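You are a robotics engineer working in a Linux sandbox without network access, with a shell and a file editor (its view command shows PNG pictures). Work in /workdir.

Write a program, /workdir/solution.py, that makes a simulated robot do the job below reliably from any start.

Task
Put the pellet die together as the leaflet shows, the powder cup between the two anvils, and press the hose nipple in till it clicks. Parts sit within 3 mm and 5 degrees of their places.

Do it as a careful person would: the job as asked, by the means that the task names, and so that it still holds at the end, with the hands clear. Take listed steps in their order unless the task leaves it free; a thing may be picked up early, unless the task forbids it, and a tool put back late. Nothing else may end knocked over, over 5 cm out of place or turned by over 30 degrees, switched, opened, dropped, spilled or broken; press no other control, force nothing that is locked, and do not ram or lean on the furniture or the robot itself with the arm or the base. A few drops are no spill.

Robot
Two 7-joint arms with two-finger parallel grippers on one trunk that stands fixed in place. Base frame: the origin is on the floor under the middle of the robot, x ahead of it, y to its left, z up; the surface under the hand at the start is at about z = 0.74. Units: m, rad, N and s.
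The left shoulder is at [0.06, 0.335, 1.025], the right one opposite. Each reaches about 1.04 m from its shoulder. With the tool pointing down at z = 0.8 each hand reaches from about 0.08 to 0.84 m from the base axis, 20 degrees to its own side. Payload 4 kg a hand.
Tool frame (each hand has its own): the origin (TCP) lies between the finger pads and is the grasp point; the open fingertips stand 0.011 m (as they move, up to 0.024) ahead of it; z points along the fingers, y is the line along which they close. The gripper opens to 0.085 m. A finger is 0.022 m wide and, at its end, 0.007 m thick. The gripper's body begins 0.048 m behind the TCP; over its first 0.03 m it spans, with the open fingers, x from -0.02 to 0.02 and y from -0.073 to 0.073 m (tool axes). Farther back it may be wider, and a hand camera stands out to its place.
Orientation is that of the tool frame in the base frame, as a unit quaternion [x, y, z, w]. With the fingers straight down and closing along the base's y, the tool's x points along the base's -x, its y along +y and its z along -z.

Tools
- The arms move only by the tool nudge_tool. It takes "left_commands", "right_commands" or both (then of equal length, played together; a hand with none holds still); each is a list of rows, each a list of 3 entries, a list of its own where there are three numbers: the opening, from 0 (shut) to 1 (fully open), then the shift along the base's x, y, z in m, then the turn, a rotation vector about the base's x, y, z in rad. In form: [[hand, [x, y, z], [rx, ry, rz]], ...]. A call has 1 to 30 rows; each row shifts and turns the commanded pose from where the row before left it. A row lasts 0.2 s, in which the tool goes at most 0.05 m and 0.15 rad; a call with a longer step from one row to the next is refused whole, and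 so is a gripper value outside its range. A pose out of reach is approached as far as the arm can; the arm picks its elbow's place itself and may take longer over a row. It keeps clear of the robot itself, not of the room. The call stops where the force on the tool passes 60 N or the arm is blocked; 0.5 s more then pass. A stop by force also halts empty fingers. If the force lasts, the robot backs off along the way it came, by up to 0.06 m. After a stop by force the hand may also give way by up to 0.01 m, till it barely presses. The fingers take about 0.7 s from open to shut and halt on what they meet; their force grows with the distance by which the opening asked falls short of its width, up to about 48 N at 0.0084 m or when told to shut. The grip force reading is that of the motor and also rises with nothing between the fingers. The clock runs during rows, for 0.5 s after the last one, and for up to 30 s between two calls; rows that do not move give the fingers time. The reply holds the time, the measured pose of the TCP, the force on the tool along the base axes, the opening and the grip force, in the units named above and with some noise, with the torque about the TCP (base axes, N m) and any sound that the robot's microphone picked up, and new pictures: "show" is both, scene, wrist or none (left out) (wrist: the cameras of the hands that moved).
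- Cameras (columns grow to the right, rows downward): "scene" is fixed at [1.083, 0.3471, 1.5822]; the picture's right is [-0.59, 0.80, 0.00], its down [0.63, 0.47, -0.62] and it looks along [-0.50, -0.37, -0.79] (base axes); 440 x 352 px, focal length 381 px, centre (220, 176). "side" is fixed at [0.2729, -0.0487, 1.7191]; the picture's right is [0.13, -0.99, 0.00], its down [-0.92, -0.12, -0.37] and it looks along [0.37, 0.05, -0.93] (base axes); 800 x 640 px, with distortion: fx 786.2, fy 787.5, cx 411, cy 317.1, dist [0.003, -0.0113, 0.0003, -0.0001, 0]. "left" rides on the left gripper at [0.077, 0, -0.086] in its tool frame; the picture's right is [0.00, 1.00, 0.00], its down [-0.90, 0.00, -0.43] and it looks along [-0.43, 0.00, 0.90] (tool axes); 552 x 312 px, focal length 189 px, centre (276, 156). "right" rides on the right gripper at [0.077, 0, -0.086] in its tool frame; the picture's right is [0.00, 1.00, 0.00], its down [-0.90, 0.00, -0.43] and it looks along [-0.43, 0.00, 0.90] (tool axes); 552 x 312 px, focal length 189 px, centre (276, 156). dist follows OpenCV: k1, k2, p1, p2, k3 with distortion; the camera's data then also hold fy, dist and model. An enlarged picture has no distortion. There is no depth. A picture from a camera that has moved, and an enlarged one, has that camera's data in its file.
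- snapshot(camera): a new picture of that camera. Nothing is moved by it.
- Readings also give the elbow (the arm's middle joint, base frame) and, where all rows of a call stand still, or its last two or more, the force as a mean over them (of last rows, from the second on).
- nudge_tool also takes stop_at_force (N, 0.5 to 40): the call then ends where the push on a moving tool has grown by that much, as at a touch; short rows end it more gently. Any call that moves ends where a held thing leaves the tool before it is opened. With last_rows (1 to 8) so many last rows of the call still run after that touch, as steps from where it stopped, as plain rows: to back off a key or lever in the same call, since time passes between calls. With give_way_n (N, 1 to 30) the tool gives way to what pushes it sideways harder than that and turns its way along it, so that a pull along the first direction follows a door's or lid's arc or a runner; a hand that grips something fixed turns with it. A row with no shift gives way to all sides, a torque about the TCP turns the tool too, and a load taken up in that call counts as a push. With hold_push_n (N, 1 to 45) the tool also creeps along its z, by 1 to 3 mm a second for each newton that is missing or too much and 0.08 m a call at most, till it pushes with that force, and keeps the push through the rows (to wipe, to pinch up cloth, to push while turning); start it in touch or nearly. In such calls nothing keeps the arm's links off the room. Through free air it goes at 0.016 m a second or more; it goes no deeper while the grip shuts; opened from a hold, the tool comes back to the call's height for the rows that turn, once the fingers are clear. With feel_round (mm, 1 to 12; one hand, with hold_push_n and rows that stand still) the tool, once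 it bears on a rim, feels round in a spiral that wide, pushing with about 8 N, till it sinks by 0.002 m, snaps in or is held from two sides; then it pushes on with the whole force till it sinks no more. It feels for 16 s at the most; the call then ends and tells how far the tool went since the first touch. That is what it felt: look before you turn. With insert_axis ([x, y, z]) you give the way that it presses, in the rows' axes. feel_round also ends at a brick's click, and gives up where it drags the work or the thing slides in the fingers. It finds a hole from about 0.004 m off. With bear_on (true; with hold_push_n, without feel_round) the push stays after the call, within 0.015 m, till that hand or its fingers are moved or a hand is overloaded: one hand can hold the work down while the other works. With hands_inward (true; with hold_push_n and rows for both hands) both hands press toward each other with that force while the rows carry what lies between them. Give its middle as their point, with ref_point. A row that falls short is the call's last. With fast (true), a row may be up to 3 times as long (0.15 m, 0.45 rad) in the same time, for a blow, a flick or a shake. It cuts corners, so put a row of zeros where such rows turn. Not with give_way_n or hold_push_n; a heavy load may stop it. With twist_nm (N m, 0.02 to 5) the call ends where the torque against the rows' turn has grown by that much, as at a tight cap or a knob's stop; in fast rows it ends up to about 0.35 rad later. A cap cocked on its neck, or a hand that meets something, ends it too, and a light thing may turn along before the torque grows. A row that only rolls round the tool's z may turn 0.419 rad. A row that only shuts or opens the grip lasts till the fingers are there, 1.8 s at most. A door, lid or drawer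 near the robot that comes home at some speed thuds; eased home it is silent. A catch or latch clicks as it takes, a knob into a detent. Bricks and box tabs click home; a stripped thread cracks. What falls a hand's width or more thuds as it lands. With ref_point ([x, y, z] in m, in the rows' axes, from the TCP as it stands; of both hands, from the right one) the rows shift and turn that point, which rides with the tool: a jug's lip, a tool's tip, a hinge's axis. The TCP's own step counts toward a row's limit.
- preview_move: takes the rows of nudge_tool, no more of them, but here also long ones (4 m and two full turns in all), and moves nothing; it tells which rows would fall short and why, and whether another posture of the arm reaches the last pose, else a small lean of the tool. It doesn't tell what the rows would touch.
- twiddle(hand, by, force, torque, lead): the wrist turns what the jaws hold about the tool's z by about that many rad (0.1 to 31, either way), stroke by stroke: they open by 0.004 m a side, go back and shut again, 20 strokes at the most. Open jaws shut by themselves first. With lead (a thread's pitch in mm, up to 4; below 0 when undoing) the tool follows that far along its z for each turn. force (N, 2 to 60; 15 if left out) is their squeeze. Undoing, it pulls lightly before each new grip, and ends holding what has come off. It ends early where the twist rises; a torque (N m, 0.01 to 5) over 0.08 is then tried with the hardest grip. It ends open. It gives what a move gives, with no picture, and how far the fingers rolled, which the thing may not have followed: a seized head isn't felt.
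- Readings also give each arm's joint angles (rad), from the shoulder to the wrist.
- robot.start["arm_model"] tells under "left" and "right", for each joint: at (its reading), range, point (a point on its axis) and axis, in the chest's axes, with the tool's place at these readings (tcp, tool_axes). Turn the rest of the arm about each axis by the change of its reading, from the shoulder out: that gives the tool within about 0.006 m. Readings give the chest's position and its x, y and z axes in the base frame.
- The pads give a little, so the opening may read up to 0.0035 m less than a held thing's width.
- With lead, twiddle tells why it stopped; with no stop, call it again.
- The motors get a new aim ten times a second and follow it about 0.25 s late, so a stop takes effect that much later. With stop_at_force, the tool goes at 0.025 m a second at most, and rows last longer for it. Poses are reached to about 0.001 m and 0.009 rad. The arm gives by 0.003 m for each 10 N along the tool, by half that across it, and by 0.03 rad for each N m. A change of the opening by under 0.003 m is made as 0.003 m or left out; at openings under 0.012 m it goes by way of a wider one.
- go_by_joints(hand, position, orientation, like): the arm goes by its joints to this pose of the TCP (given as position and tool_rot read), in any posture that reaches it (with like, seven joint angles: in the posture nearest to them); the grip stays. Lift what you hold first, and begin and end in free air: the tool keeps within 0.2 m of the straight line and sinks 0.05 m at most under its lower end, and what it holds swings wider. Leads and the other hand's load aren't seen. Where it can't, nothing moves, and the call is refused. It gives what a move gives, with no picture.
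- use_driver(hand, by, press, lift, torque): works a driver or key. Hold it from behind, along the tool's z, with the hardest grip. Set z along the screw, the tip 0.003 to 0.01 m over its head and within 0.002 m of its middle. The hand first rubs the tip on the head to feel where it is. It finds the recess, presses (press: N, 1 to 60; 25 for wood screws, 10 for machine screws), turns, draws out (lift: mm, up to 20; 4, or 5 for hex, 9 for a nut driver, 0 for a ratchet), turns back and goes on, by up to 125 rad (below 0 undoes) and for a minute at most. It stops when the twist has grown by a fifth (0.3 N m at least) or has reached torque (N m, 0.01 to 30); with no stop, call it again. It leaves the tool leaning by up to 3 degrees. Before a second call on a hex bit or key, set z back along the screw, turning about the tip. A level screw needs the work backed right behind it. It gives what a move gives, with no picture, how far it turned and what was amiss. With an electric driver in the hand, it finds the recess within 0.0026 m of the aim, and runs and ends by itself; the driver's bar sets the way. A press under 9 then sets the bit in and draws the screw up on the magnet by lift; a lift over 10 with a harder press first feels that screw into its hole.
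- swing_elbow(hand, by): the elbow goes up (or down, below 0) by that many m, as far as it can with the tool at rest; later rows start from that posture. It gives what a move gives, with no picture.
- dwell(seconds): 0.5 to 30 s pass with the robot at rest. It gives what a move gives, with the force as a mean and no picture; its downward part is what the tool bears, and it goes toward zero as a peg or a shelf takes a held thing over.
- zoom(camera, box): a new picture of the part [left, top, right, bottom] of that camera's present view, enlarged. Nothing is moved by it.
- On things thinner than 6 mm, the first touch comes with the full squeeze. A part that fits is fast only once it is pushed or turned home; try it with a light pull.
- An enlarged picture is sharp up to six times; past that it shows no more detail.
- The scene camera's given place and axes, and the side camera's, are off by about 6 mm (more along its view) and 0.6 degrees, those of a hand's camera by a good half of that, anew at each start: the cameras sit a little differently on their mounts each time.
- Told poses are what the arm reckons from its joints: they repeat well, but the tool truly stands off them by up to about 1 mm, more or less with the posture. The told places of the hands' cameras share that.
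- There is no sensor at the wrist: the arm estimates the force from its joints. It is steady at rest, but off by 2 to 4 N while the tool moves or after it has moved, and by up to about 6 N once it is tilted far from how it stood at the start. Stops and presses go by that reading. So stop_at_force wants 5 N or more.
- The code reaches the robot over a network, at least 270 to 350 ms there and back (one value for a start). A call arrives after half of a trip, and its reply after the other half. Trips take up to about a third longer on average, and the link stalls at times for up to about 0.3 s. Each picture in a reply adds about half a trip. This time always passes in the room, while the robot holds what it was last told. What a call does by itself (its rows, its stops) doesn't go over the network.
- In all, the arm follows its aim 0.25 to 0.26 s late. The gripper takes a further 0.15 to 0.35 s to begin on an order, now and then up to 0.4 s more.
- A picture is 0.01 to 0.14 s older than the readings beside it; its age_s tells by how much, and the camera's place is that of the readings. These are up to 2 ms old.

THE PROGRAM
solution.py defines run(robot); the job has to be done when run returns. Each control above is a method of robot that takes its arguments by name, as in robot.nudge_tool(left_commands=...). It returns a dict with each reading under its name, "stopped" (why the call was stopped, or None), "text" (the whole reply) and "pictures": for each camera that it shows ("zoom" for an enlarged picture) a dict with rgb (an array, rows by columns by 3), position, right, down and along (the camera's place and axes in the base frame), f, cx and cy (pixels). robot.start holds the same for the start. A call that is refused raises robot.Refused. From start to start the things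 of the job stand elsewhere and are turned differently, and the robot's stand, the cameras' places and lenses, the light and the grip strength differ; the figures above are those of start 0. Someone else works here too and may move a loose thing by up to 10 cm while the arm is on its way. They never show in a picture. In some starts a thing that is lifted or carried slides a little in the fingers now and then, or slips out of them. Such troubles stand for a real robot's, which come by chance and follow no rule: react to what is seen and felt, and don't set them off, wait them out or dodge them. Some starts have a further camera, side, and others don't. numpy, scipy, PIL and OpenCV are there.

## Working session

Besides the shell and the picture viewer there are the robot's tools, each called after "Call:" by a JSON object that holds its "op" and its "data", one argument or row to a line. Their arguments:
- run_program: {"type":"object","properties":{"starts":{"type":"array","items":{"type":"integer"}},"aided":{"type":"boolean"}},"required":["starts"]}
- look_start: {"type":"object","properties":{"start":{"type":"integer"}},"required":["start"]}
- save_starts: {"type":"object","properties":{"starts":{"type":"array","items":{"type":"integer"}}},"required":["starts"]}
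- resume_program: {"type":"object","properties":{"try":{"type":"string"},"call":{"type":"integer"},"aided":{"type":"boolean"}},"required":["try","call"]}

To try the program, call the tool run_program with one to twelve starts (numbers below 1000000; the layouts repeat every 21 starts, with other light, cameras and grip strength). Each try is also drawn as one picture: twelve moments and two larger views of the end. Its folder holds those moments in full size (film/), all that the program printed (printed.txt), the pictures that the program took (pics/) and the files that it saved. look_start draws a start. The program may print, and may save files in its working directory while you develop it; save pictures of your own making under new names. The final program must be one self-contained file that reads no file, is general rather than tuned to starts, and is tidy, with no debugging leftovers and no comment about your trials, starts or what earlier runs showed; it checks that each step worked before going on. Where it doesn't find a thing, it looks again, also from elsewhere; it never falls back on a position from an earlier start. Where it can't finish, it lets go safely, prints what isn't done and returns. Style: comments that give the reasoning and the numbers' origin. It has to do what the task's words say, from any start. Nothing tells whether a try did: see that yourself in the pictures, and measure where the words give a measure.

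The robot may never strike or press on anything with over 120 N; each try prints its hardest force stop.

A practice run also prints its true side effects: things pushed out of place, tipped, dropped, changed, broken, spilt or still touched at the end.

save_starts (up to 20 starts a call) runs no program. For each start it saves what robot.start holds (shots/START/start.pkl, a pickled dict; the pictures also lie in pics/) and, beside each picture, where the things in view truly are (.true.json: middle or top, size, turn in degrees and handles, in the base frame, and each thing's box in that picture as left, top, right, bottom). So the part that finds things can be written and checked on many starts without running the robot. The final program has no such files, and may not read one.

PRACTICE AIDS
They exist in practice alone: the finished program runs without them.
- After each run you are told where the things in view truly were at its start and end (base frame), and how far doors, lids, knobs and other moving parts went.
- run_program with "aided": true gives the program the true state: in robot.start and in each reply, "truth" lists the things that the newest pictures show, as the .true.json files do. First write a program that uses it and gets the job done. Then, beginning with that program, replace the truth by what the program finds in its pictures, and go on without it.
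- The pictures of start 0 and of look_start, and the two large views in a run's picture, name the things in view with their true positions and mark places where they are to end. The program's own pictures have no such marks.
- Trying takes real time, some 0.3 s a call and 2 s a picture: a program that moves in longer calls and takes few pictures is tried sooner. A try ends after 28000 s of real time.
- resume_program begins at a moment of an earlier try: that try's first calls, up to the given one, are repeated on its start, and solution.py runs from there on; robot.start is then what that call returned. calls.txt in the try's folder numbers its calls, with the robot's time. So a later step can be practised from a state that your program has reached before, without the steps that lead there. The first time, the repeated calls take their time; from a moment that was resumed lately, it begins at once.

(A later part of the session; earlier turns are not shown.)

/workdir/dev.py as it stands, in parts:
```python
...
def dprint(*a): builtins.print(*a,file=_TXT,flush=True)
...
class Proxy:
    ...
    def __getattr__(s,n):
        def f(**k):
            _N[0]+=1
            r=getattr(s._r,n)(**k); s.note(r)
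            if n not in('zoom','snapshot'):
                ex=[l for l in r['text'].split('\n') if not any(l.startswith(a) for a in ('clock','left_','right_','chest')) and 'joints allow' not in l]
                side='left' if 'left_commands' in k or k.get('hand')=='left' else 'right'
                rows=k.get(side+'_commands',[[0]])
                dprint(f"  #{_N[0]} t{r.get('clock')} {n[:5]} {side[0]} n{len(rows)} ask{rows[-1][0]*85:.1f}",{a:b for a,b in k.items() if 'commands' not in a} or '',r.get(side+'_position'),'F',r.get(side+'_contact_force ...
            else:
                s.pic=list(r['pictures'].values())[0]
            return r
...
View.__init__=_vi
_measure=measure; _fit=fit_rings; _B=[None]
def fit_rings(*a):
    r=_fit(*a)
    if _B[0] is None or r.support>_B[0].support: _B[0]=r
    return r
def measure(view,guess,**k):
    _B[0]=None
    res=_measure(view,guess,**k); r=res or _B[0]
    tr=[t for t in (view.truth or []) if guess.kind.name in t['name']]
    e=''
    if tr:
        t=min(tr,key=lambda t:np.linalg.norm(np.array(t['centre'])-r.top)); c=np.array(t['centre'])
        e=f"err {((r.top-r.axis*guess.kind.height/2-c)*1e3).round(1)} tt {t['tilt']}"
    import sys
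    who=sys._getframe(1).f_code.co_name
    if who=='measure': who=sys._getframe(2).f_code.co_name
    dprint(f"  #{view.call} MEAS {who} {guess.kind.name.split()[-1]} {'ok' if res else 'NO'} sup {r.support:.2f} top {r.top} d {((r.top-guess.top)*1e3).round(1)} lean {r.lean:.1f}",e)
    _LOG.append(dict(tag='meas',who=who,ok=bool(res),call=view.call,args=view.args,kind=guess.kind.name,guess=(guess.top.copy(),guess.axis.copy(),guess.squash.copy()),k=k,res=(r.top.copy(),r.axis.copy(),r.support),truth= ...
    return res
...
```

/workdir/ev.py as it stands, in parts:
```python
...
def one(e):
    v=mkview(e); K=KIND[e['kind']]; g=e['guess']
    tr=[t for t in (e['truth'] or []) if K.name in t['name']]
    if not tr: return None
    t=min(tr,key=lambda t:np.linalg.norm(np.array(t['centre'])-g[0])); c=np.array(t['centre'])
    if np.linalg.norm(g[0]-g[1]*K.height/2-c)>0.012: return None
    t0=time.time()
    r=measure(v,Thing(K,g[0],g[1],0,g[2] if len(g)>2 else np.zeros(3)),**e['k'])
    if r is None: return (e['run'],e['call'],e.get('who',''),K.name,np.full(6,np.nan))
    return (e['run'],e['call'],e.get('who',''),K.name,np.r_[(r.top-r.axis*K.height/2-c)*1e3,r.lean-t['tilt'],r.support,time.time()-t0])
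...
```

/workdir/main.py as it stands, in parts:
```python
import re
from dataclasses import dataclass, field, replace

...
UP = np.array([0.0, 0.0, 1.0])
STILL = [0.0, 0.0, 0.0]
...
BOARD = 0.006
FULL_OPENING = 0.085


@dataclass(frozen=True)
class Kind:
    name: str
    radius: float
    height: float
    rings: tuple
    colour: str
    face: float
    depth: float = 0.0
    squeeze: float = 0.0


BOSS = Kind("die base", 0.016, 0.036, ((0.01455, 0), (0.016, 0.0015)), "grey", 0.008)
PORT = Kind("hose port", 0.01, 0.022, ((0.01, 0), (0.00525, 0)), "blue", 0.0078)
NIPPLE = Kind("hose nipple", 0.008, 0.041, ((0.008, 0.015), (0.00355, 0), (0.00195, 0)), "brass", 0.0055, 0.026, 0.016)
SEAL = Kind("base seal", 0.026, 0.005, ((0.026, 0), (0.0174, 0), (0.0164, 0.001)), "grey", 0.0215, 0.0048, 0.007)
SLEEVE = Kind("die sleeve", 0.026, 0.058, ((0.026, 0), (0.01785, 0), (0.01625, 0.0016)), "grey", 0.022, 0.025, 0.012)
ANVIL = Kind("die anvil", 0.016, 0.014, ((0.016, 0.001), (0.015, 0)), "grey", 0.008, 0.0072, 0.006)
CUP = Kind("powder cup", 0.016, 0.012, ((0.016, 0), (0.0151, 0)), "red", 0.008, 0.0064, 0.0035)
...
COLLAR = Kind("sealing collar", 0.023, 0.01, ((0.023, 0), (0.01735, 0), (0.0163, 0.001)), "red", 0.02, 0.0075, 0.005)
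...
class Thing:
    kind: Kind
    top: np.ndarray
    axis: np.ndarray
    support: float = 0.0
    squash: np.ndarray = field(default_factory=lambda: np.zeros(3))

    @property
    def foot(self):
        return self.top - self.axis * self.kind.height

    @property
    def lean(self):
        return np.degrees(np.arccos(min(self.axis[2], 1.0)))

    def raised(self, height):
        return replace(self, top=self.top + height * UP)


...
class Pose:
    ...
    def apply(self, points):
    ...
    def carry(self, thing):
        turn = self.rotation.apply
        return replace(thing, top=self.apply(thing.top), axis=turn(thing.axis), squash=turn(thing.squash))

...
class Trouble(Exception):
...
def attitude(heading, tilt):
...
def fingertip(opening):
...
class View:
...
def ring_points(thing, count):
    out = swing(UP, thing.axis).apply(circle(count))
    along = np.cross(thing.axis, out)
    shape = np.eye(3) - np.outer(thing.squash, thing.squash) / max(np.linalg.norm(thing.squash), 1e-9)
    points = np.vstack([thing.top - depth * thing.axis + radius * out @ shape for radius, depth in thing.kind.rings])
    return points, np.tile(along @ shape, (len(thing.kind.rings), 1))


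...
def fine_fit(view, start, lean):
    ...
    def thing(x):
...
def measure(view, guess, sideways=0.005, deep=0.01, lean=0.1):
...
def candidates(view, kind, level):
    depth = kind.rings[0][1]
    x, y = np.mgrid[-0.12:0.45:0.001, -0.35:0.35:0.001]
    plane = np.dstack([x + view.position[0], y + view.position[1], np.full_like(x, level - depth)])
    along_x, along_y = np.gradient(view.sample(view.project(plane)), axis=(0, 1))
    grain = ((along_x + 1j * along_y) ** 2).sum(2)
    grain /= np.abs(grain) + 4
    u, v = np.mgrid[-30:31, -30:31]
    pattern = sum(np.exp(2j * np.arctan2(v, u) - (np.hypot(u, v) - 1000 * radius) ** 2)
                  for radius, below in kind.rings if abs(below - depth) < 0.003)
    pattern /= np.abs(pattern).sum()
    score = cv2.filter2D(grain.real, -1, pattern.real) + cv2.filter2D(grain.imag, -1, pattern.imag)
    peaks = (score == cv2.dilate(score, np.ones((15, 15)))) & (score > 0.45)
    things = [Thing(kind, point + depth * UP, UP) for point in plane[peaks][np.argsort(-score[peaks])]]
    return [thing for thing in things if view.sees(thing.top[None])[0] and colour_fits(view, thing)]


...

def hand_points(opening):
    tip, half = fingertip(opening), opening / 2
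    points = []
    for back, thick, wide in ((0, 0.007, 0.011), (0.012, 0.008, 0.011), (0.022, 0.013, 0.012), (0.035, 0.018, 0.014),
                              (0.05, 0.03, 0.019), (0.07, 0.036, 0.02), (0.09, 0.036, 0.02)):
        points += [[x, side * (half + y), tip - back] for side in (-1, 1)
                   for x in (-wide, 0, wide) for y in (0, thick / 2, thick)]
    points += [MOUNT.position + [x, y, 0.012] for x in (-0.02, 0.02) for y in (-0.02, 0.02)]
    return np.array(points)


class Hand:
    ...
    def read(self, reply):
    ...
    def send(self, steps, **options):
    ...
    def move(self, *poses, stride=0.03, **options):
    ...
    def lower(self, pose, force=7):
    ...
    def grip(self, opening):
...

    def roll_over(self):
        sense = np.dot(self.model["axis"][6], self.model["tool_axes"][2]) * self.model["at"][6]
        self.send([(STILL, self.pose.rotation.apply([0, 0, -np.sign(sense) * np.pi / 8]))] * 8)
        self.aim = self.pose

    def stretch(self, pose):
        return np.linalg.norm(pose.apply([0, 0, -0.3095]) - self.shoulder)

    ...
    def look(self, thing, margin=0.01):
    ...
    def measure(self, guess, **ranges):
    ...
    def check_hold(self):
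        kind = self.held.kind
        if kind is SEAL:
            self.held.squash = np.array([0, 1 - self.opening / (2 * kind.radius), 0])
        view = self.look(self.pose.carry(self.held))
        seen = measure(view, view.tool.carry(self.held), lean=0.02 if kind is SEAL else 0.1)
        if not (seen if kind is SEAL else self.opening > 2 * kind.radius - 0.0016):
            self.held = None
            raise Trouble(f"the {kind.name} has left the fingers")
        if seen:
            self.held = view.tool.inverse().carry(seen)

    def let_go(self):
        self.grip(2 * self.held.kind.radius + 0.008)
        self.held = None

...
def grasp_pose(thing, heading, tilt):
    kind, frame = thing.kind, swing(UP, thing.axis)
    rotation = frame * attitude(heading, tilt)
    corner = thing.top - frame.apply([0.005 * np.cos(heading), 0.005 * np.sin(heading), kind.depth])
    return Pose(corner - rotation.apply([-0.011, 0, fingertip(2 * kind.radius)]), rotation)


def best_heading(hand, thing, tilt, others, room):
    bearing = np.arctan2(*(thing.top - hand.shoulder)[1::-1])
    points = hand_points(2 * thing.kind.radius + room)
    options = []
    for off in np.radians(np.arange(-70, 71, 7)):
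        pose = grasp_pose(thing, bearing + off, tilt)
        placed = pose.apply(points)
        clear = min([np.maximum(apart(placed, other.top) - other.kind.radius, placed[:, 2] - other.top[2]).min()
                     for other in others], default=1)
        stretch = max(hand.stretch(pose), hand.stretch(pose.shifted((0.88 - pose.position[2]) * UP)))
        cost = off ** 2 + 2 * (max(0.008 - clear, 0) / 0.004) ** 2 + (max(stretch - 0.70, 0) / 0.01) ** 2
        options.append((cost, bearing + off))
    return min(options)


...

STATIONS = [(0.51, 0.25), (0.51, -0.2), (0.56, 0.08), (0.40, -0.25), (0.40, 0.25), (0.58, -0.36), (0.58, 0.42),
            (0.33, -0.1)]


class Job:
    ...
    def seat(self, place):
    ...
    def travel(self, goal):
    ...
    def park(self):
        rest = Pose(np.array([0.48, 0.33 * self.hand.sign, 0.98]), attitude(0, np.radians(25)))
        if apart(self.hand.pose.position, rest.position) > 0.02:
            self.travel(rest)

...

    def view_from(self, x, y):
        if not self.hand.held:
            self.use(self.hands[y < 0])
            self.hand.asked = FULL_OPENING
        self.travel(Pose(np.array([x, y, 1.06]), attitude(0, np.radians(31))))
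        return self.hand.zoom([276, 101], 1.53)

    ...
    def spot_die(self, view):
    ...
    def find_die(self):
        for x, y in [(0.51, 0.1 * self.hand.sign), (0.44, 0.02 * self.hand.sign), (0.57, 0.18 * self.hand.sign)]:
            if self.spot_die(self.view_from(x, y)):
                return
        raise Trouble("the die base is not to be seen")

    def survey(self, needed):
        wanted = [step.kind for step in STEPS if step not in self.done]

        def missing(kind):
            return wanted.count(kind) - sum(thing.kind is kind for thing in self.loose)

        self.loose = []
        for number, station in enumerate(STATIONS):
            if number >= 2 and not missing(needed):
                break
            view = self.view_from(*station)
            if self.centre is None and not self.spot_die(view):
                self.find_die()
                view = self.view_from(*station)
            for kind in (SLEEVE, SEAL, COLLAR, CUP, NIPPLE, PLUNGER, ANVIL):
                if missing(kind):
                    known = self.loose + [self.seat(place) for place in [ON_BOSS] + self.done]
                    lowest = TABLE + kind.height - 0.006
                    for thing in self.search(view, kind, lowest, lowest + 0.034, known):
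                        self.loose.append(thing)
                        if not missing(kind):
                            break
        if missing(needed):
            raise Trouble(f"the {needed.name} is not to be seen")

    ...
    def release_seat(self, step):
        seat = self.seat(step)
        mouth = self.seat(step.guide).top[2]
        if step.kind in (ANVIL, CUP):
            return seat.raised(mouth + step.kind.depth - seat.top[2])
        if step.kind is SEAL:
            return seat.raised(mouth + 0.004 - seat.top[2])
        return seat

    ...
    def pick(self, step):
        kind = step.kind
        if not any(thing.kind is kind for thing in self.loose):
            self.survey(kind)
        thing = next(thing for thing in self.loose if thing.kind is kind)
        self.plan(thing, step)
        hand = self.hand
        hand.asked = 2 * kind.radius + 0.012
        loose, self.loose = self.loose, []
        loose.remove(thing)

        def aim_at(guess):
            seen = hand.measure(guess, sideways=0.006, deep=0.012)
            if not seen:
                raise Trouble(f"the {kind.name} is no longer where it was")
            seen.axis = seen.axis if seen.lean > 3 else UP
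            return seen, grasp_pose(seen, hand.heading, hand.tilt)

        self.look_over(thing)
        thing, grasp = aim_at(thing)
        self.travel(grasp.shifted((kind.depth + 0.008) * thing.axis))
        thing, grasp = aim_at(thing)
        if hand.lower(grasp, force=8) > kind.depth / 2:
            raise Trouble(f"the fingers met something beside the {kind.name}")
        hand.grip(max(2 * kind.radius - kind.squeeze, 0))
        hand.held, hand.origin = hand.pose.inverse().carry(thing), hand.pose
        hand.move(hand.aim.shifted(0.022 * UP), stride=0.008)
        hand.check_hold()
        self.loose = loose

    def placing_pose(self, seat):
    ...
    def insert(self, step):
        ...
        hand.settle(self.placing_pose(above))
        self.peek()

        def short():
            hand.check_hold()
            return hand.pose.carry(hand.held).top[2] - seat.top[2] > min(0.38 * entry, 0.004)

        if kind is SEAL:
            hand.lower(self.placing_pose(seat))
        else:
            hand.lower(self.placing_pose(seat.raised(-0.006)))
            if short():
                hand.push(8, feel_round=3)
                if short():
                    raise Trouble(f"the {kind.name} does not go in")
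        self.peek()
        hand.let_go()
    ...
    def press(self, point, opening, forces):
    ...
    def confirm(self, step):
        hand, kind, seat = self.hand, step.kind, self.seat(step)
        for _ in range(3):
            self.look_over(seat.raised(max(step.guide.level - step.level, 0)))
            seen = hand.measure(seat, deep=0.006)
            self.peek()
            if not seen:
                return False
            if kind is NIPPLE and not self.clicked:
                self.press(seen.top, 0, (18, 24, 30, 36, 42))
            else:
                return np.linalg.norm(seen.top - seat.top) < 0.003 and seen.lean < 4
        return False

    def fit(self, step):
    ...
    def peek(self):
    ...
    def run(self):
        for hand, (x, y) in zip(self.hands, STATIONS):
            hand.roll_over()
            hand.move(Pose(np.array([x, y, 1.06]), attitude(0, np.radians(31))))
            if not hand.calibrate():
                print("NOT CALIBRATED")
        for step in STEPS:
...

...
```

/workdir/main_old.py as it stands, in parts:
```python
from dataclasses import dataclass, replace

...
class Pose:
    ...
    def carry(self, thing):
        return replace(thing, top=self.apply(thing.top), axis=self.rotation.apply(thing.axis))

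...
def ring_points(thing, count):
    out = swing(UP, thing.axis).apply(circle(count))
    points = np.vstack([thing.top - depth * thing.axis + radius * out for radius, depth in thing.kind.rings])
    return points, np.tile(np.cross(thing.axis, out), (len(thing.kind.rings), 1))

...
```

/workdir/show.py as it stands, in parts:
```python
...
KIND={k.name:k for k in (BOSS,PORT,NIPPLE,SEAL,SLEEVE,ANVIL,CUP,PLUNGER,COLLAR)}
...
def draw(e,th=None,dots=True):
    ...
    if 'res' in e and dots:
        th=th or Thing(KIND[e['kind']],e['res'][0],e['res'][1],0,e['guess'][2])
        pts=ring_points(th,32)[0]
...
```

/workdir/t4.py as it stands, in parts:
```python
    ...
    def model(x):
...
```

```bash
cd /workdir && cp main.py main_v2.py && python - <<'EOF'
s=open('main.py').read()
def rep(a,b,n=1):
    global s
    assert s.count(a)>=1,a
    if n==1: assert s.count(a)==1,(a,s.count(a))
    s=s.replace(a,b)
rep("from dataclasses import dataclass, field, replace","from dataclasses import dataclass, replace")
rep("""    squeeze: float = 0.0

""","""    squeeze: float = 0.0
    wall: float = 0.0

    @property
    def width(self):
        return self.wall or 2 * self.radius

""")
rep('0.0215, 0.0048, 0.007)','0.0215, 0.0055, 0.0125, 0.0125)')
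rep("""    squash: np.ndarray = field(default_factory=lambda: np.zeros(3))
""","")
rep("""        turn = self.rotation.apply
        return replace(thing, top=self.apply(thing.top), axis=turn(thing.axis), squash=turn(thing.squash))""",
"""        return replace(thing, top=self.apply(thing.top), axis=self.rotation.apply(thing.axis))""")
rep("""    along = np.cross(thing.axis, out)
    shape = np.eye(3) - np.outer(thing.squash, thing.squash) / max(np.linalg.norm(thing.squash), 1e-9)
    points = np.vstack([thing.top - depth * thing.axis + radius * out @ shape for radius, depth in thing.kind.rings])
    return points, np.tile(along @ shape, (len(thing.kind.rings), 1))""",
"""    points = np.vstack([thing.top - depth * thing.axis + radius * out for radius, depth in thing.kind.rings])
    return points, np.tile(np.cross(thing.axis, out), (len(thing.kind.rings), 1))""")
rep("""    x, y = np.mgrid[-0.12:0.45:0.001, -0.35:0.35:0.001]
    plane = np.dstack([x + view.position[0], y + view.position[1], np.full_like(x, level - depth)])""",
"""    ray = view.axes @ np.r_[view.size / 2 - view.centre, view.f]
    middle = view.position + ray * (level - depth - view.position[2]) / ray[2]
    plane = middle + np.mgrid[-0.24:0.3:0.001, -0.35:0.35:0.001, :1][..., 0].transpose(1, 2, 0)""")
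rep("""    def roll_over(self):
        sense = np.dot(self.model["axis"][6], self.model["tool_axes"][2]) * self.model["at"][6]
        self.send([(STILL, self.pose.rotation.apply([0, 0, -np.sign(sense) * np.pi / 8]))] * 8)
        self.aim = self.pose
""","""    def take_posture(self, pose):
        self.read(self.robot.go_by_joints(hand=self.side, position=pose.position.tolist(),
                                          orientation=pose.rotation.as_quat().tolist(), like=POSTURE))
        self.aim = self.pose
""")
rep("def hand_points(opening):","POSTURE = [-0.25, 0.4, -0.7, 1.55, 0.5, 0.95, -0.6]\n\n\ndef hand_points(opening):")
rep("""        if kind is SEAL:
            self.held.squash = np.array([0, 1 - self.opening / (2 * kind.radius), 0])
        view = self.look(self.pose.carry(self.held))
        seen = measure(view, view.tool.carry(self.held), lean=0.02 if kind is SEAL else 0.1)
        if not (seen if kind is SEAL else self.opening > 2 * kind.radius - 0.0016):
            self.held = None
            raise Trouble(f"the {kind.name} has left the fingers")
""","""        view = self.look(self.pose.carry(self.held))
        seen = measure(view, view.tool.carry(self.held))
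        if self.opening < (0.003 if kind.wall else kind.width - 0.0016):
            self.held = None
            raise Trouble(f"the {kind.name} has left the fingers")
""")
rep("self.grip(2 * self.held.kind.radius + 0.008)","self.grip(self.held.kind.width + 0.008)")
rep("""    corner = thing.top - frame.apply([0.005 * np.cos(heading), 0.005 * np.sin(heading), kind.depth])
    return Pose(corner - rotation.apply([-0.011, 0, fingertip(2 * kind.radius)]), rotation)""",
"""    offset = [0.008 if kind.wall else 0.005, kind.width / 2 - kind.radius, kind.depth]
    corner = thing.top - (frame * Rotation.from_euler("z", heading)).apply(offset)
    return Pose(corner - rotation.apply([-0.011, 0, fingertip(kind.width)]), rotation)""")
rep("points = hand_points(2 * thing.kind.radius + room)","points = hand_points(thing.kind.width + room)")
rep("""STATIONS = [(0.51, 0.25), (0.51, -0.2), (0.56, 0.08), (0.40, -0.25), (0.40, 0.25), (0.58, -0.36), (0.58, 0.42),
            (0.33, -0.1)]
""","""FAR, NEAR = 25, 8
STATIONS = [(0.25, FAR), (-0.2, FAR), (0.22, NEAR), (-0.22, NEAR), (0.05, FAR), (0.42, FAR), (-0.38, FAR), (-0.02, NEAR),
            (0.42, NEAR), (-0.42, NEAR)]


def station(y, tilt):
    rotation = attitude(0, np.radians(tilt))
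    return Pose(np.array([0.465, y, 1.34]) + rotation.apply([0, 0, WRIST]), rotation)
""")
rep("pose.apply([0, 0, -0.3095])","pose.apply([0, 0, -WRIST])")
rep("FULL_OPENING = 0.085\n","FULL_OPENING = 0.085\nWRIST = 0.3095\n")
rep("np.array([0.48, 0.33 * self.hand.sign, 0.98]), attitude(0, np.radians(25))","np.array([0.56, 0.4 * self.hand.sign, 0.98]), attitude(0, np.radians(16))")
rep("def view_from(self, x, y):","def view_from(self, y, tilt):")
rep("self.travel(Pose(np.array([x, y, 1.06]), attitude(0, np.radians(31))))","self.travel(station(y, tilt))")
rep("""        for x, y in [(0.51, 0.1 * self.hand.sign), (0.44, 0.02 * self.hand.sign), (0.57, 0.18 * self.hand.sign)]:
            if self.spot_die(self.view_from(x, y)):""","""        for y, tilt in (0.08, FAR), (0.02, NEAR), (0.18, FAR):
            if self.spot_die(self.view_from(y * self.hand.sign, tilt)):""")
rep("for number, station in enumerate(STATIONS):","for number, where in enumerate(STATIONS):")
rep("self.view_from(*station)","self.view_from(*where)",2)
rep("""        if step.kind in (ANVIL, CUP):
            return seat.raised(mouth + step.kind.depth - seat.top[2])
        if step.kind is SEAL:
            return seat.raised(mouth + 0.004 - seat.top[2])
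""","""        if step.kind in (SEAL, ANVIL, CUP):
            return seat.raised(mouth + step.kind.depth - seat.top[2])
""")
rep("hand.asked = 2 * kind.radius + 0.012","hand.asked = kind.width + 0.012")
rep("hand.grip(max(2 * kind.radius - kind.squeeze, 0))","hand.grip(max(kind.width - kind.squeeze, 0))")
rep("hand.lower(self.placing_pose(seat))","hand.lower(self.placing_pose(seat.raised(0.0005)))")
rep("""            seen = hand.measure(seat, deep=0.006)
            self.peek()
            if not seen:
                return False
            if kind is NIPPLE and not self.clicked:
                self.press(seen.top, 0, (18, 24, 30, 36, 42))
            else:
                return np.linalg.norm(seen.top - seat.top) < 0.003 and seen.lean < 4
        return False
""","""            seen = hand.measure(replace(seat, kind=replace(kind, rings=kind.rings[:1])) if kind in (SEAL, COLLAR) else seat, deep=0.006)
            self.peek()
            if kind is SEAL and _ == 0:
                self.press(seat.top + 0.003 * UP, 0.037, ())
                continue
            if not seen:
                return False
            if kind is NIPPLE and not self.clicked:
                self.press(seen.top, 0, (18, 24, 30, 36, 42))
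            else:
                return np.linalg.norm(seen.top - seat.top) < 0.003 and seen.lean < 4
        return False
""")
rep("""        for hand, (x, y) in zip(self.hands, STATIONS):
            hand.roll_over()
            hand.move(Pose(np.array([x, y, 1.06]), attitude(0, np.radians(31))))
""","""        for hand, where in zip(self.hands, STATIONS):
            hand.take_posture(station(*where))
""")
open('main.py','w').write(s)

s=open('dev.py').read()
rep("_fit=fit_rings;","_fit=fine_fit;")
rep("def fit_rings(*a):","def fine_fit(*a):")
rep("guess.axis.copy(),guess.squash.copy())","guess.axis.copy()),rings=guess.kind.rings")
rep("{a:b for a,b in k.items() if 'commands' not in a} or ''","{a:b for a,b in k.items() if 'commands' not in a and a not in('insert_axis','position','orientation','like')} or ''")
rep("' | '.join(ex)[:330])","' | '.join(ex)[:330],'J',np.round(r.get(side+'_joint angles',0),1).tolist())")
rep("    tr=[t for t in (view.truth or [])","    if r is None: dprint(f'  #{view.call} MEAS none'); return res\n    tr=[t for t in (view.truth or [])")
open('dev.py','w').write(s)
s=open('show.py').read()
rep("Thing(KIND[e['kind']],e['res'][0],e['res'][1],0,e['guess'][2])","Thing(replace(KIND[e['kind']],rings=e.get('rings',KIND[e['kind']].rings)),e['res'][0],e['res'][1])")
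open('show.py','w').write(s)
s=open('ev.py').read()
rep("Thing(K,g[0],g[1],0,g[2] if len(g)>2 else np.zeros(3))","Thing(K,g[0],g[1])")
open('ev.py','w').write(s)
EOF
cat > lg <<'EOF'
#!/bin/bash
# lg run [from [to]]   (J=1 keeps joints)
sed 's/; the commanded pose now.* J / J /; s/the force on the tool changed by as much as was asked/FORCE/; s/stride//; s/nudge //; s/stop_at_force/saf/; s/, / /g; s/^  //' $(ls -d runs/$1* | head -1)/log.txt | ( [ -n "$J" ] && cat || sed 's/ J \[.*//' ) | cut -c1-260 | sed -n "${2:-1},${3:-\$}p"
EOF
cat main.py dev.py > solution.py; python -c "import solution"
```

```text
(no output)
```

Call:
{"op": "run_program", "data": {
  "starts": [43,53],
  "aided": true
}}

```text
start 43: the program ran to its end; ended at 345 s after 212 calls; force stops 0; side effects: none; picture: runs/018_start43/film.png
truly, at the start (base frame, m): die base middle [0.71, -0.08, 0.758], turned -101.0 degrees; base seal middle [0.7, 0.171, 0.756], turned -77.0 degrees; die sleeve middle [0.827, 0.033, 0.769], turned -129.0 degrees; sealing collar middle [0.771, 0.322, 0.745], turned -11.0 degrees; die anvil middle [0.684, -0.262, 0.753], turned -87.0 degrees; die anvil middle [0.748, -0.336, 0.753], turned -87.0 degrees; garnet powder cup middle [0.681, -0.34, 0.752], turned -87.0 degrees; die plunger middle [0.831, -0.132, 0.765], turned -79.0 degrees; hose nipple middle [0.744, -0.261, 0.77], turned -87.0 degrees; anvil board middle [0.741, -0.301, 0.75], turned -87.0 degrees
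truly, at the end (base frame, m): die base middle [0.71, -0.08, 0.758], turned -101.0 degrees; base seal middle [0.711, -0.08, 0.764], turned -107.0 degrees; die sleeve middle [0.711, -0.08, 0.796], turned -138.0 degrees; sealing collar middle [0.711, -0.08, 0.83], turned -43.0 degrees; die anvil middle [0.711, -0.08, 0.809], turned -68.0 degrees; die anvil middle [0.71, -0.08, 0.783], turned -69.0 degrees; garnet powder cup middle [0.711, -0.08, 0.796], turned -71.0 degrees; die plunger middle [0.711, -0.08, 0.841], turned -72.0 degrees; hose nipple middle [0.701, -0.129, 0.773], turned -77.0 degrees; anvil board middle [0.741, -0.301, 0.75], turned -87.0 degrees; sleeve board middle [0.744, 0.214, 0.747], turned -78.0 degrees
NOT CONFIRMED base seal

start 53: the program ran to its end; ended at 346 s after 211 calls; force stops 0; side effects: none; picture: runs/018_start53/film.png
truly, at the start (base frame, m): die base middle [0.696, -0.016, 0.758], turned -68.0 degrees; base seal middle [0.618, 0.162, 0.756], turned -96.0 degrees; die sleeve middle [0.67, 0.333, 0.769], turned 34.0 degrees; sealing collar middle [0.898, 0.23, 0.745], turned 21.0 degrees; die anvil middle [0.645, -0.257, 0.753], turned -96.0 degrees; die anvil middle [0.697, -0.339, 0.753], turned -96.0 degrees; garnet powder cup middle [0.63, -0.332, 0.752], turned -96.0 degrees; die plunger middle [0.722, -0.169, 0.765], turned 14.0 degrees; hose nipple middle [0.704, -0.265, 0.77], turned -96.0 degrees; anvil board middle [0.695, -0.304, 0.75], turned -96.0 degrees; sleeve board middle [0.673, 0.188, 0.747], turned -96.0 degrees
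truly, at the end (base frame, m): die base middle [0.696, -0.016, 0.758], turned -68.0 degrees; base seal middle [0.696, -0.016, 0.765], turned -123.0 degrees; die sleeve middle [0.697, -0.016, 0.796], turned 5.0 degrees; sealing collar middle [0.698, -0.016, 0.83], turned 0.0 degrees; die anvil middle [0.697, -0.016, 0.783], turned -76.0 degrees; die anvil middle [0.697, -0.015, 0.809], turned -63.0 degrees; garnet powder cup middle [0.697, -0.015, 0.796], turned -66.0 degrees; die plunger middle [0.698, -0.016, 0.841], turned 26.0 degrees; hose nipple middle [0.715, -0.062, 0.773], turned -80.0 degrees; anvil board middle [0.695, -0.304, 0.75], turned -96.0 degrees; sleeve board middle [0.673, 0.188, 0.747], turned -96.0 degrees
NOT CONFIRMED base seal
NOT CONFIRMED die sleeve
```

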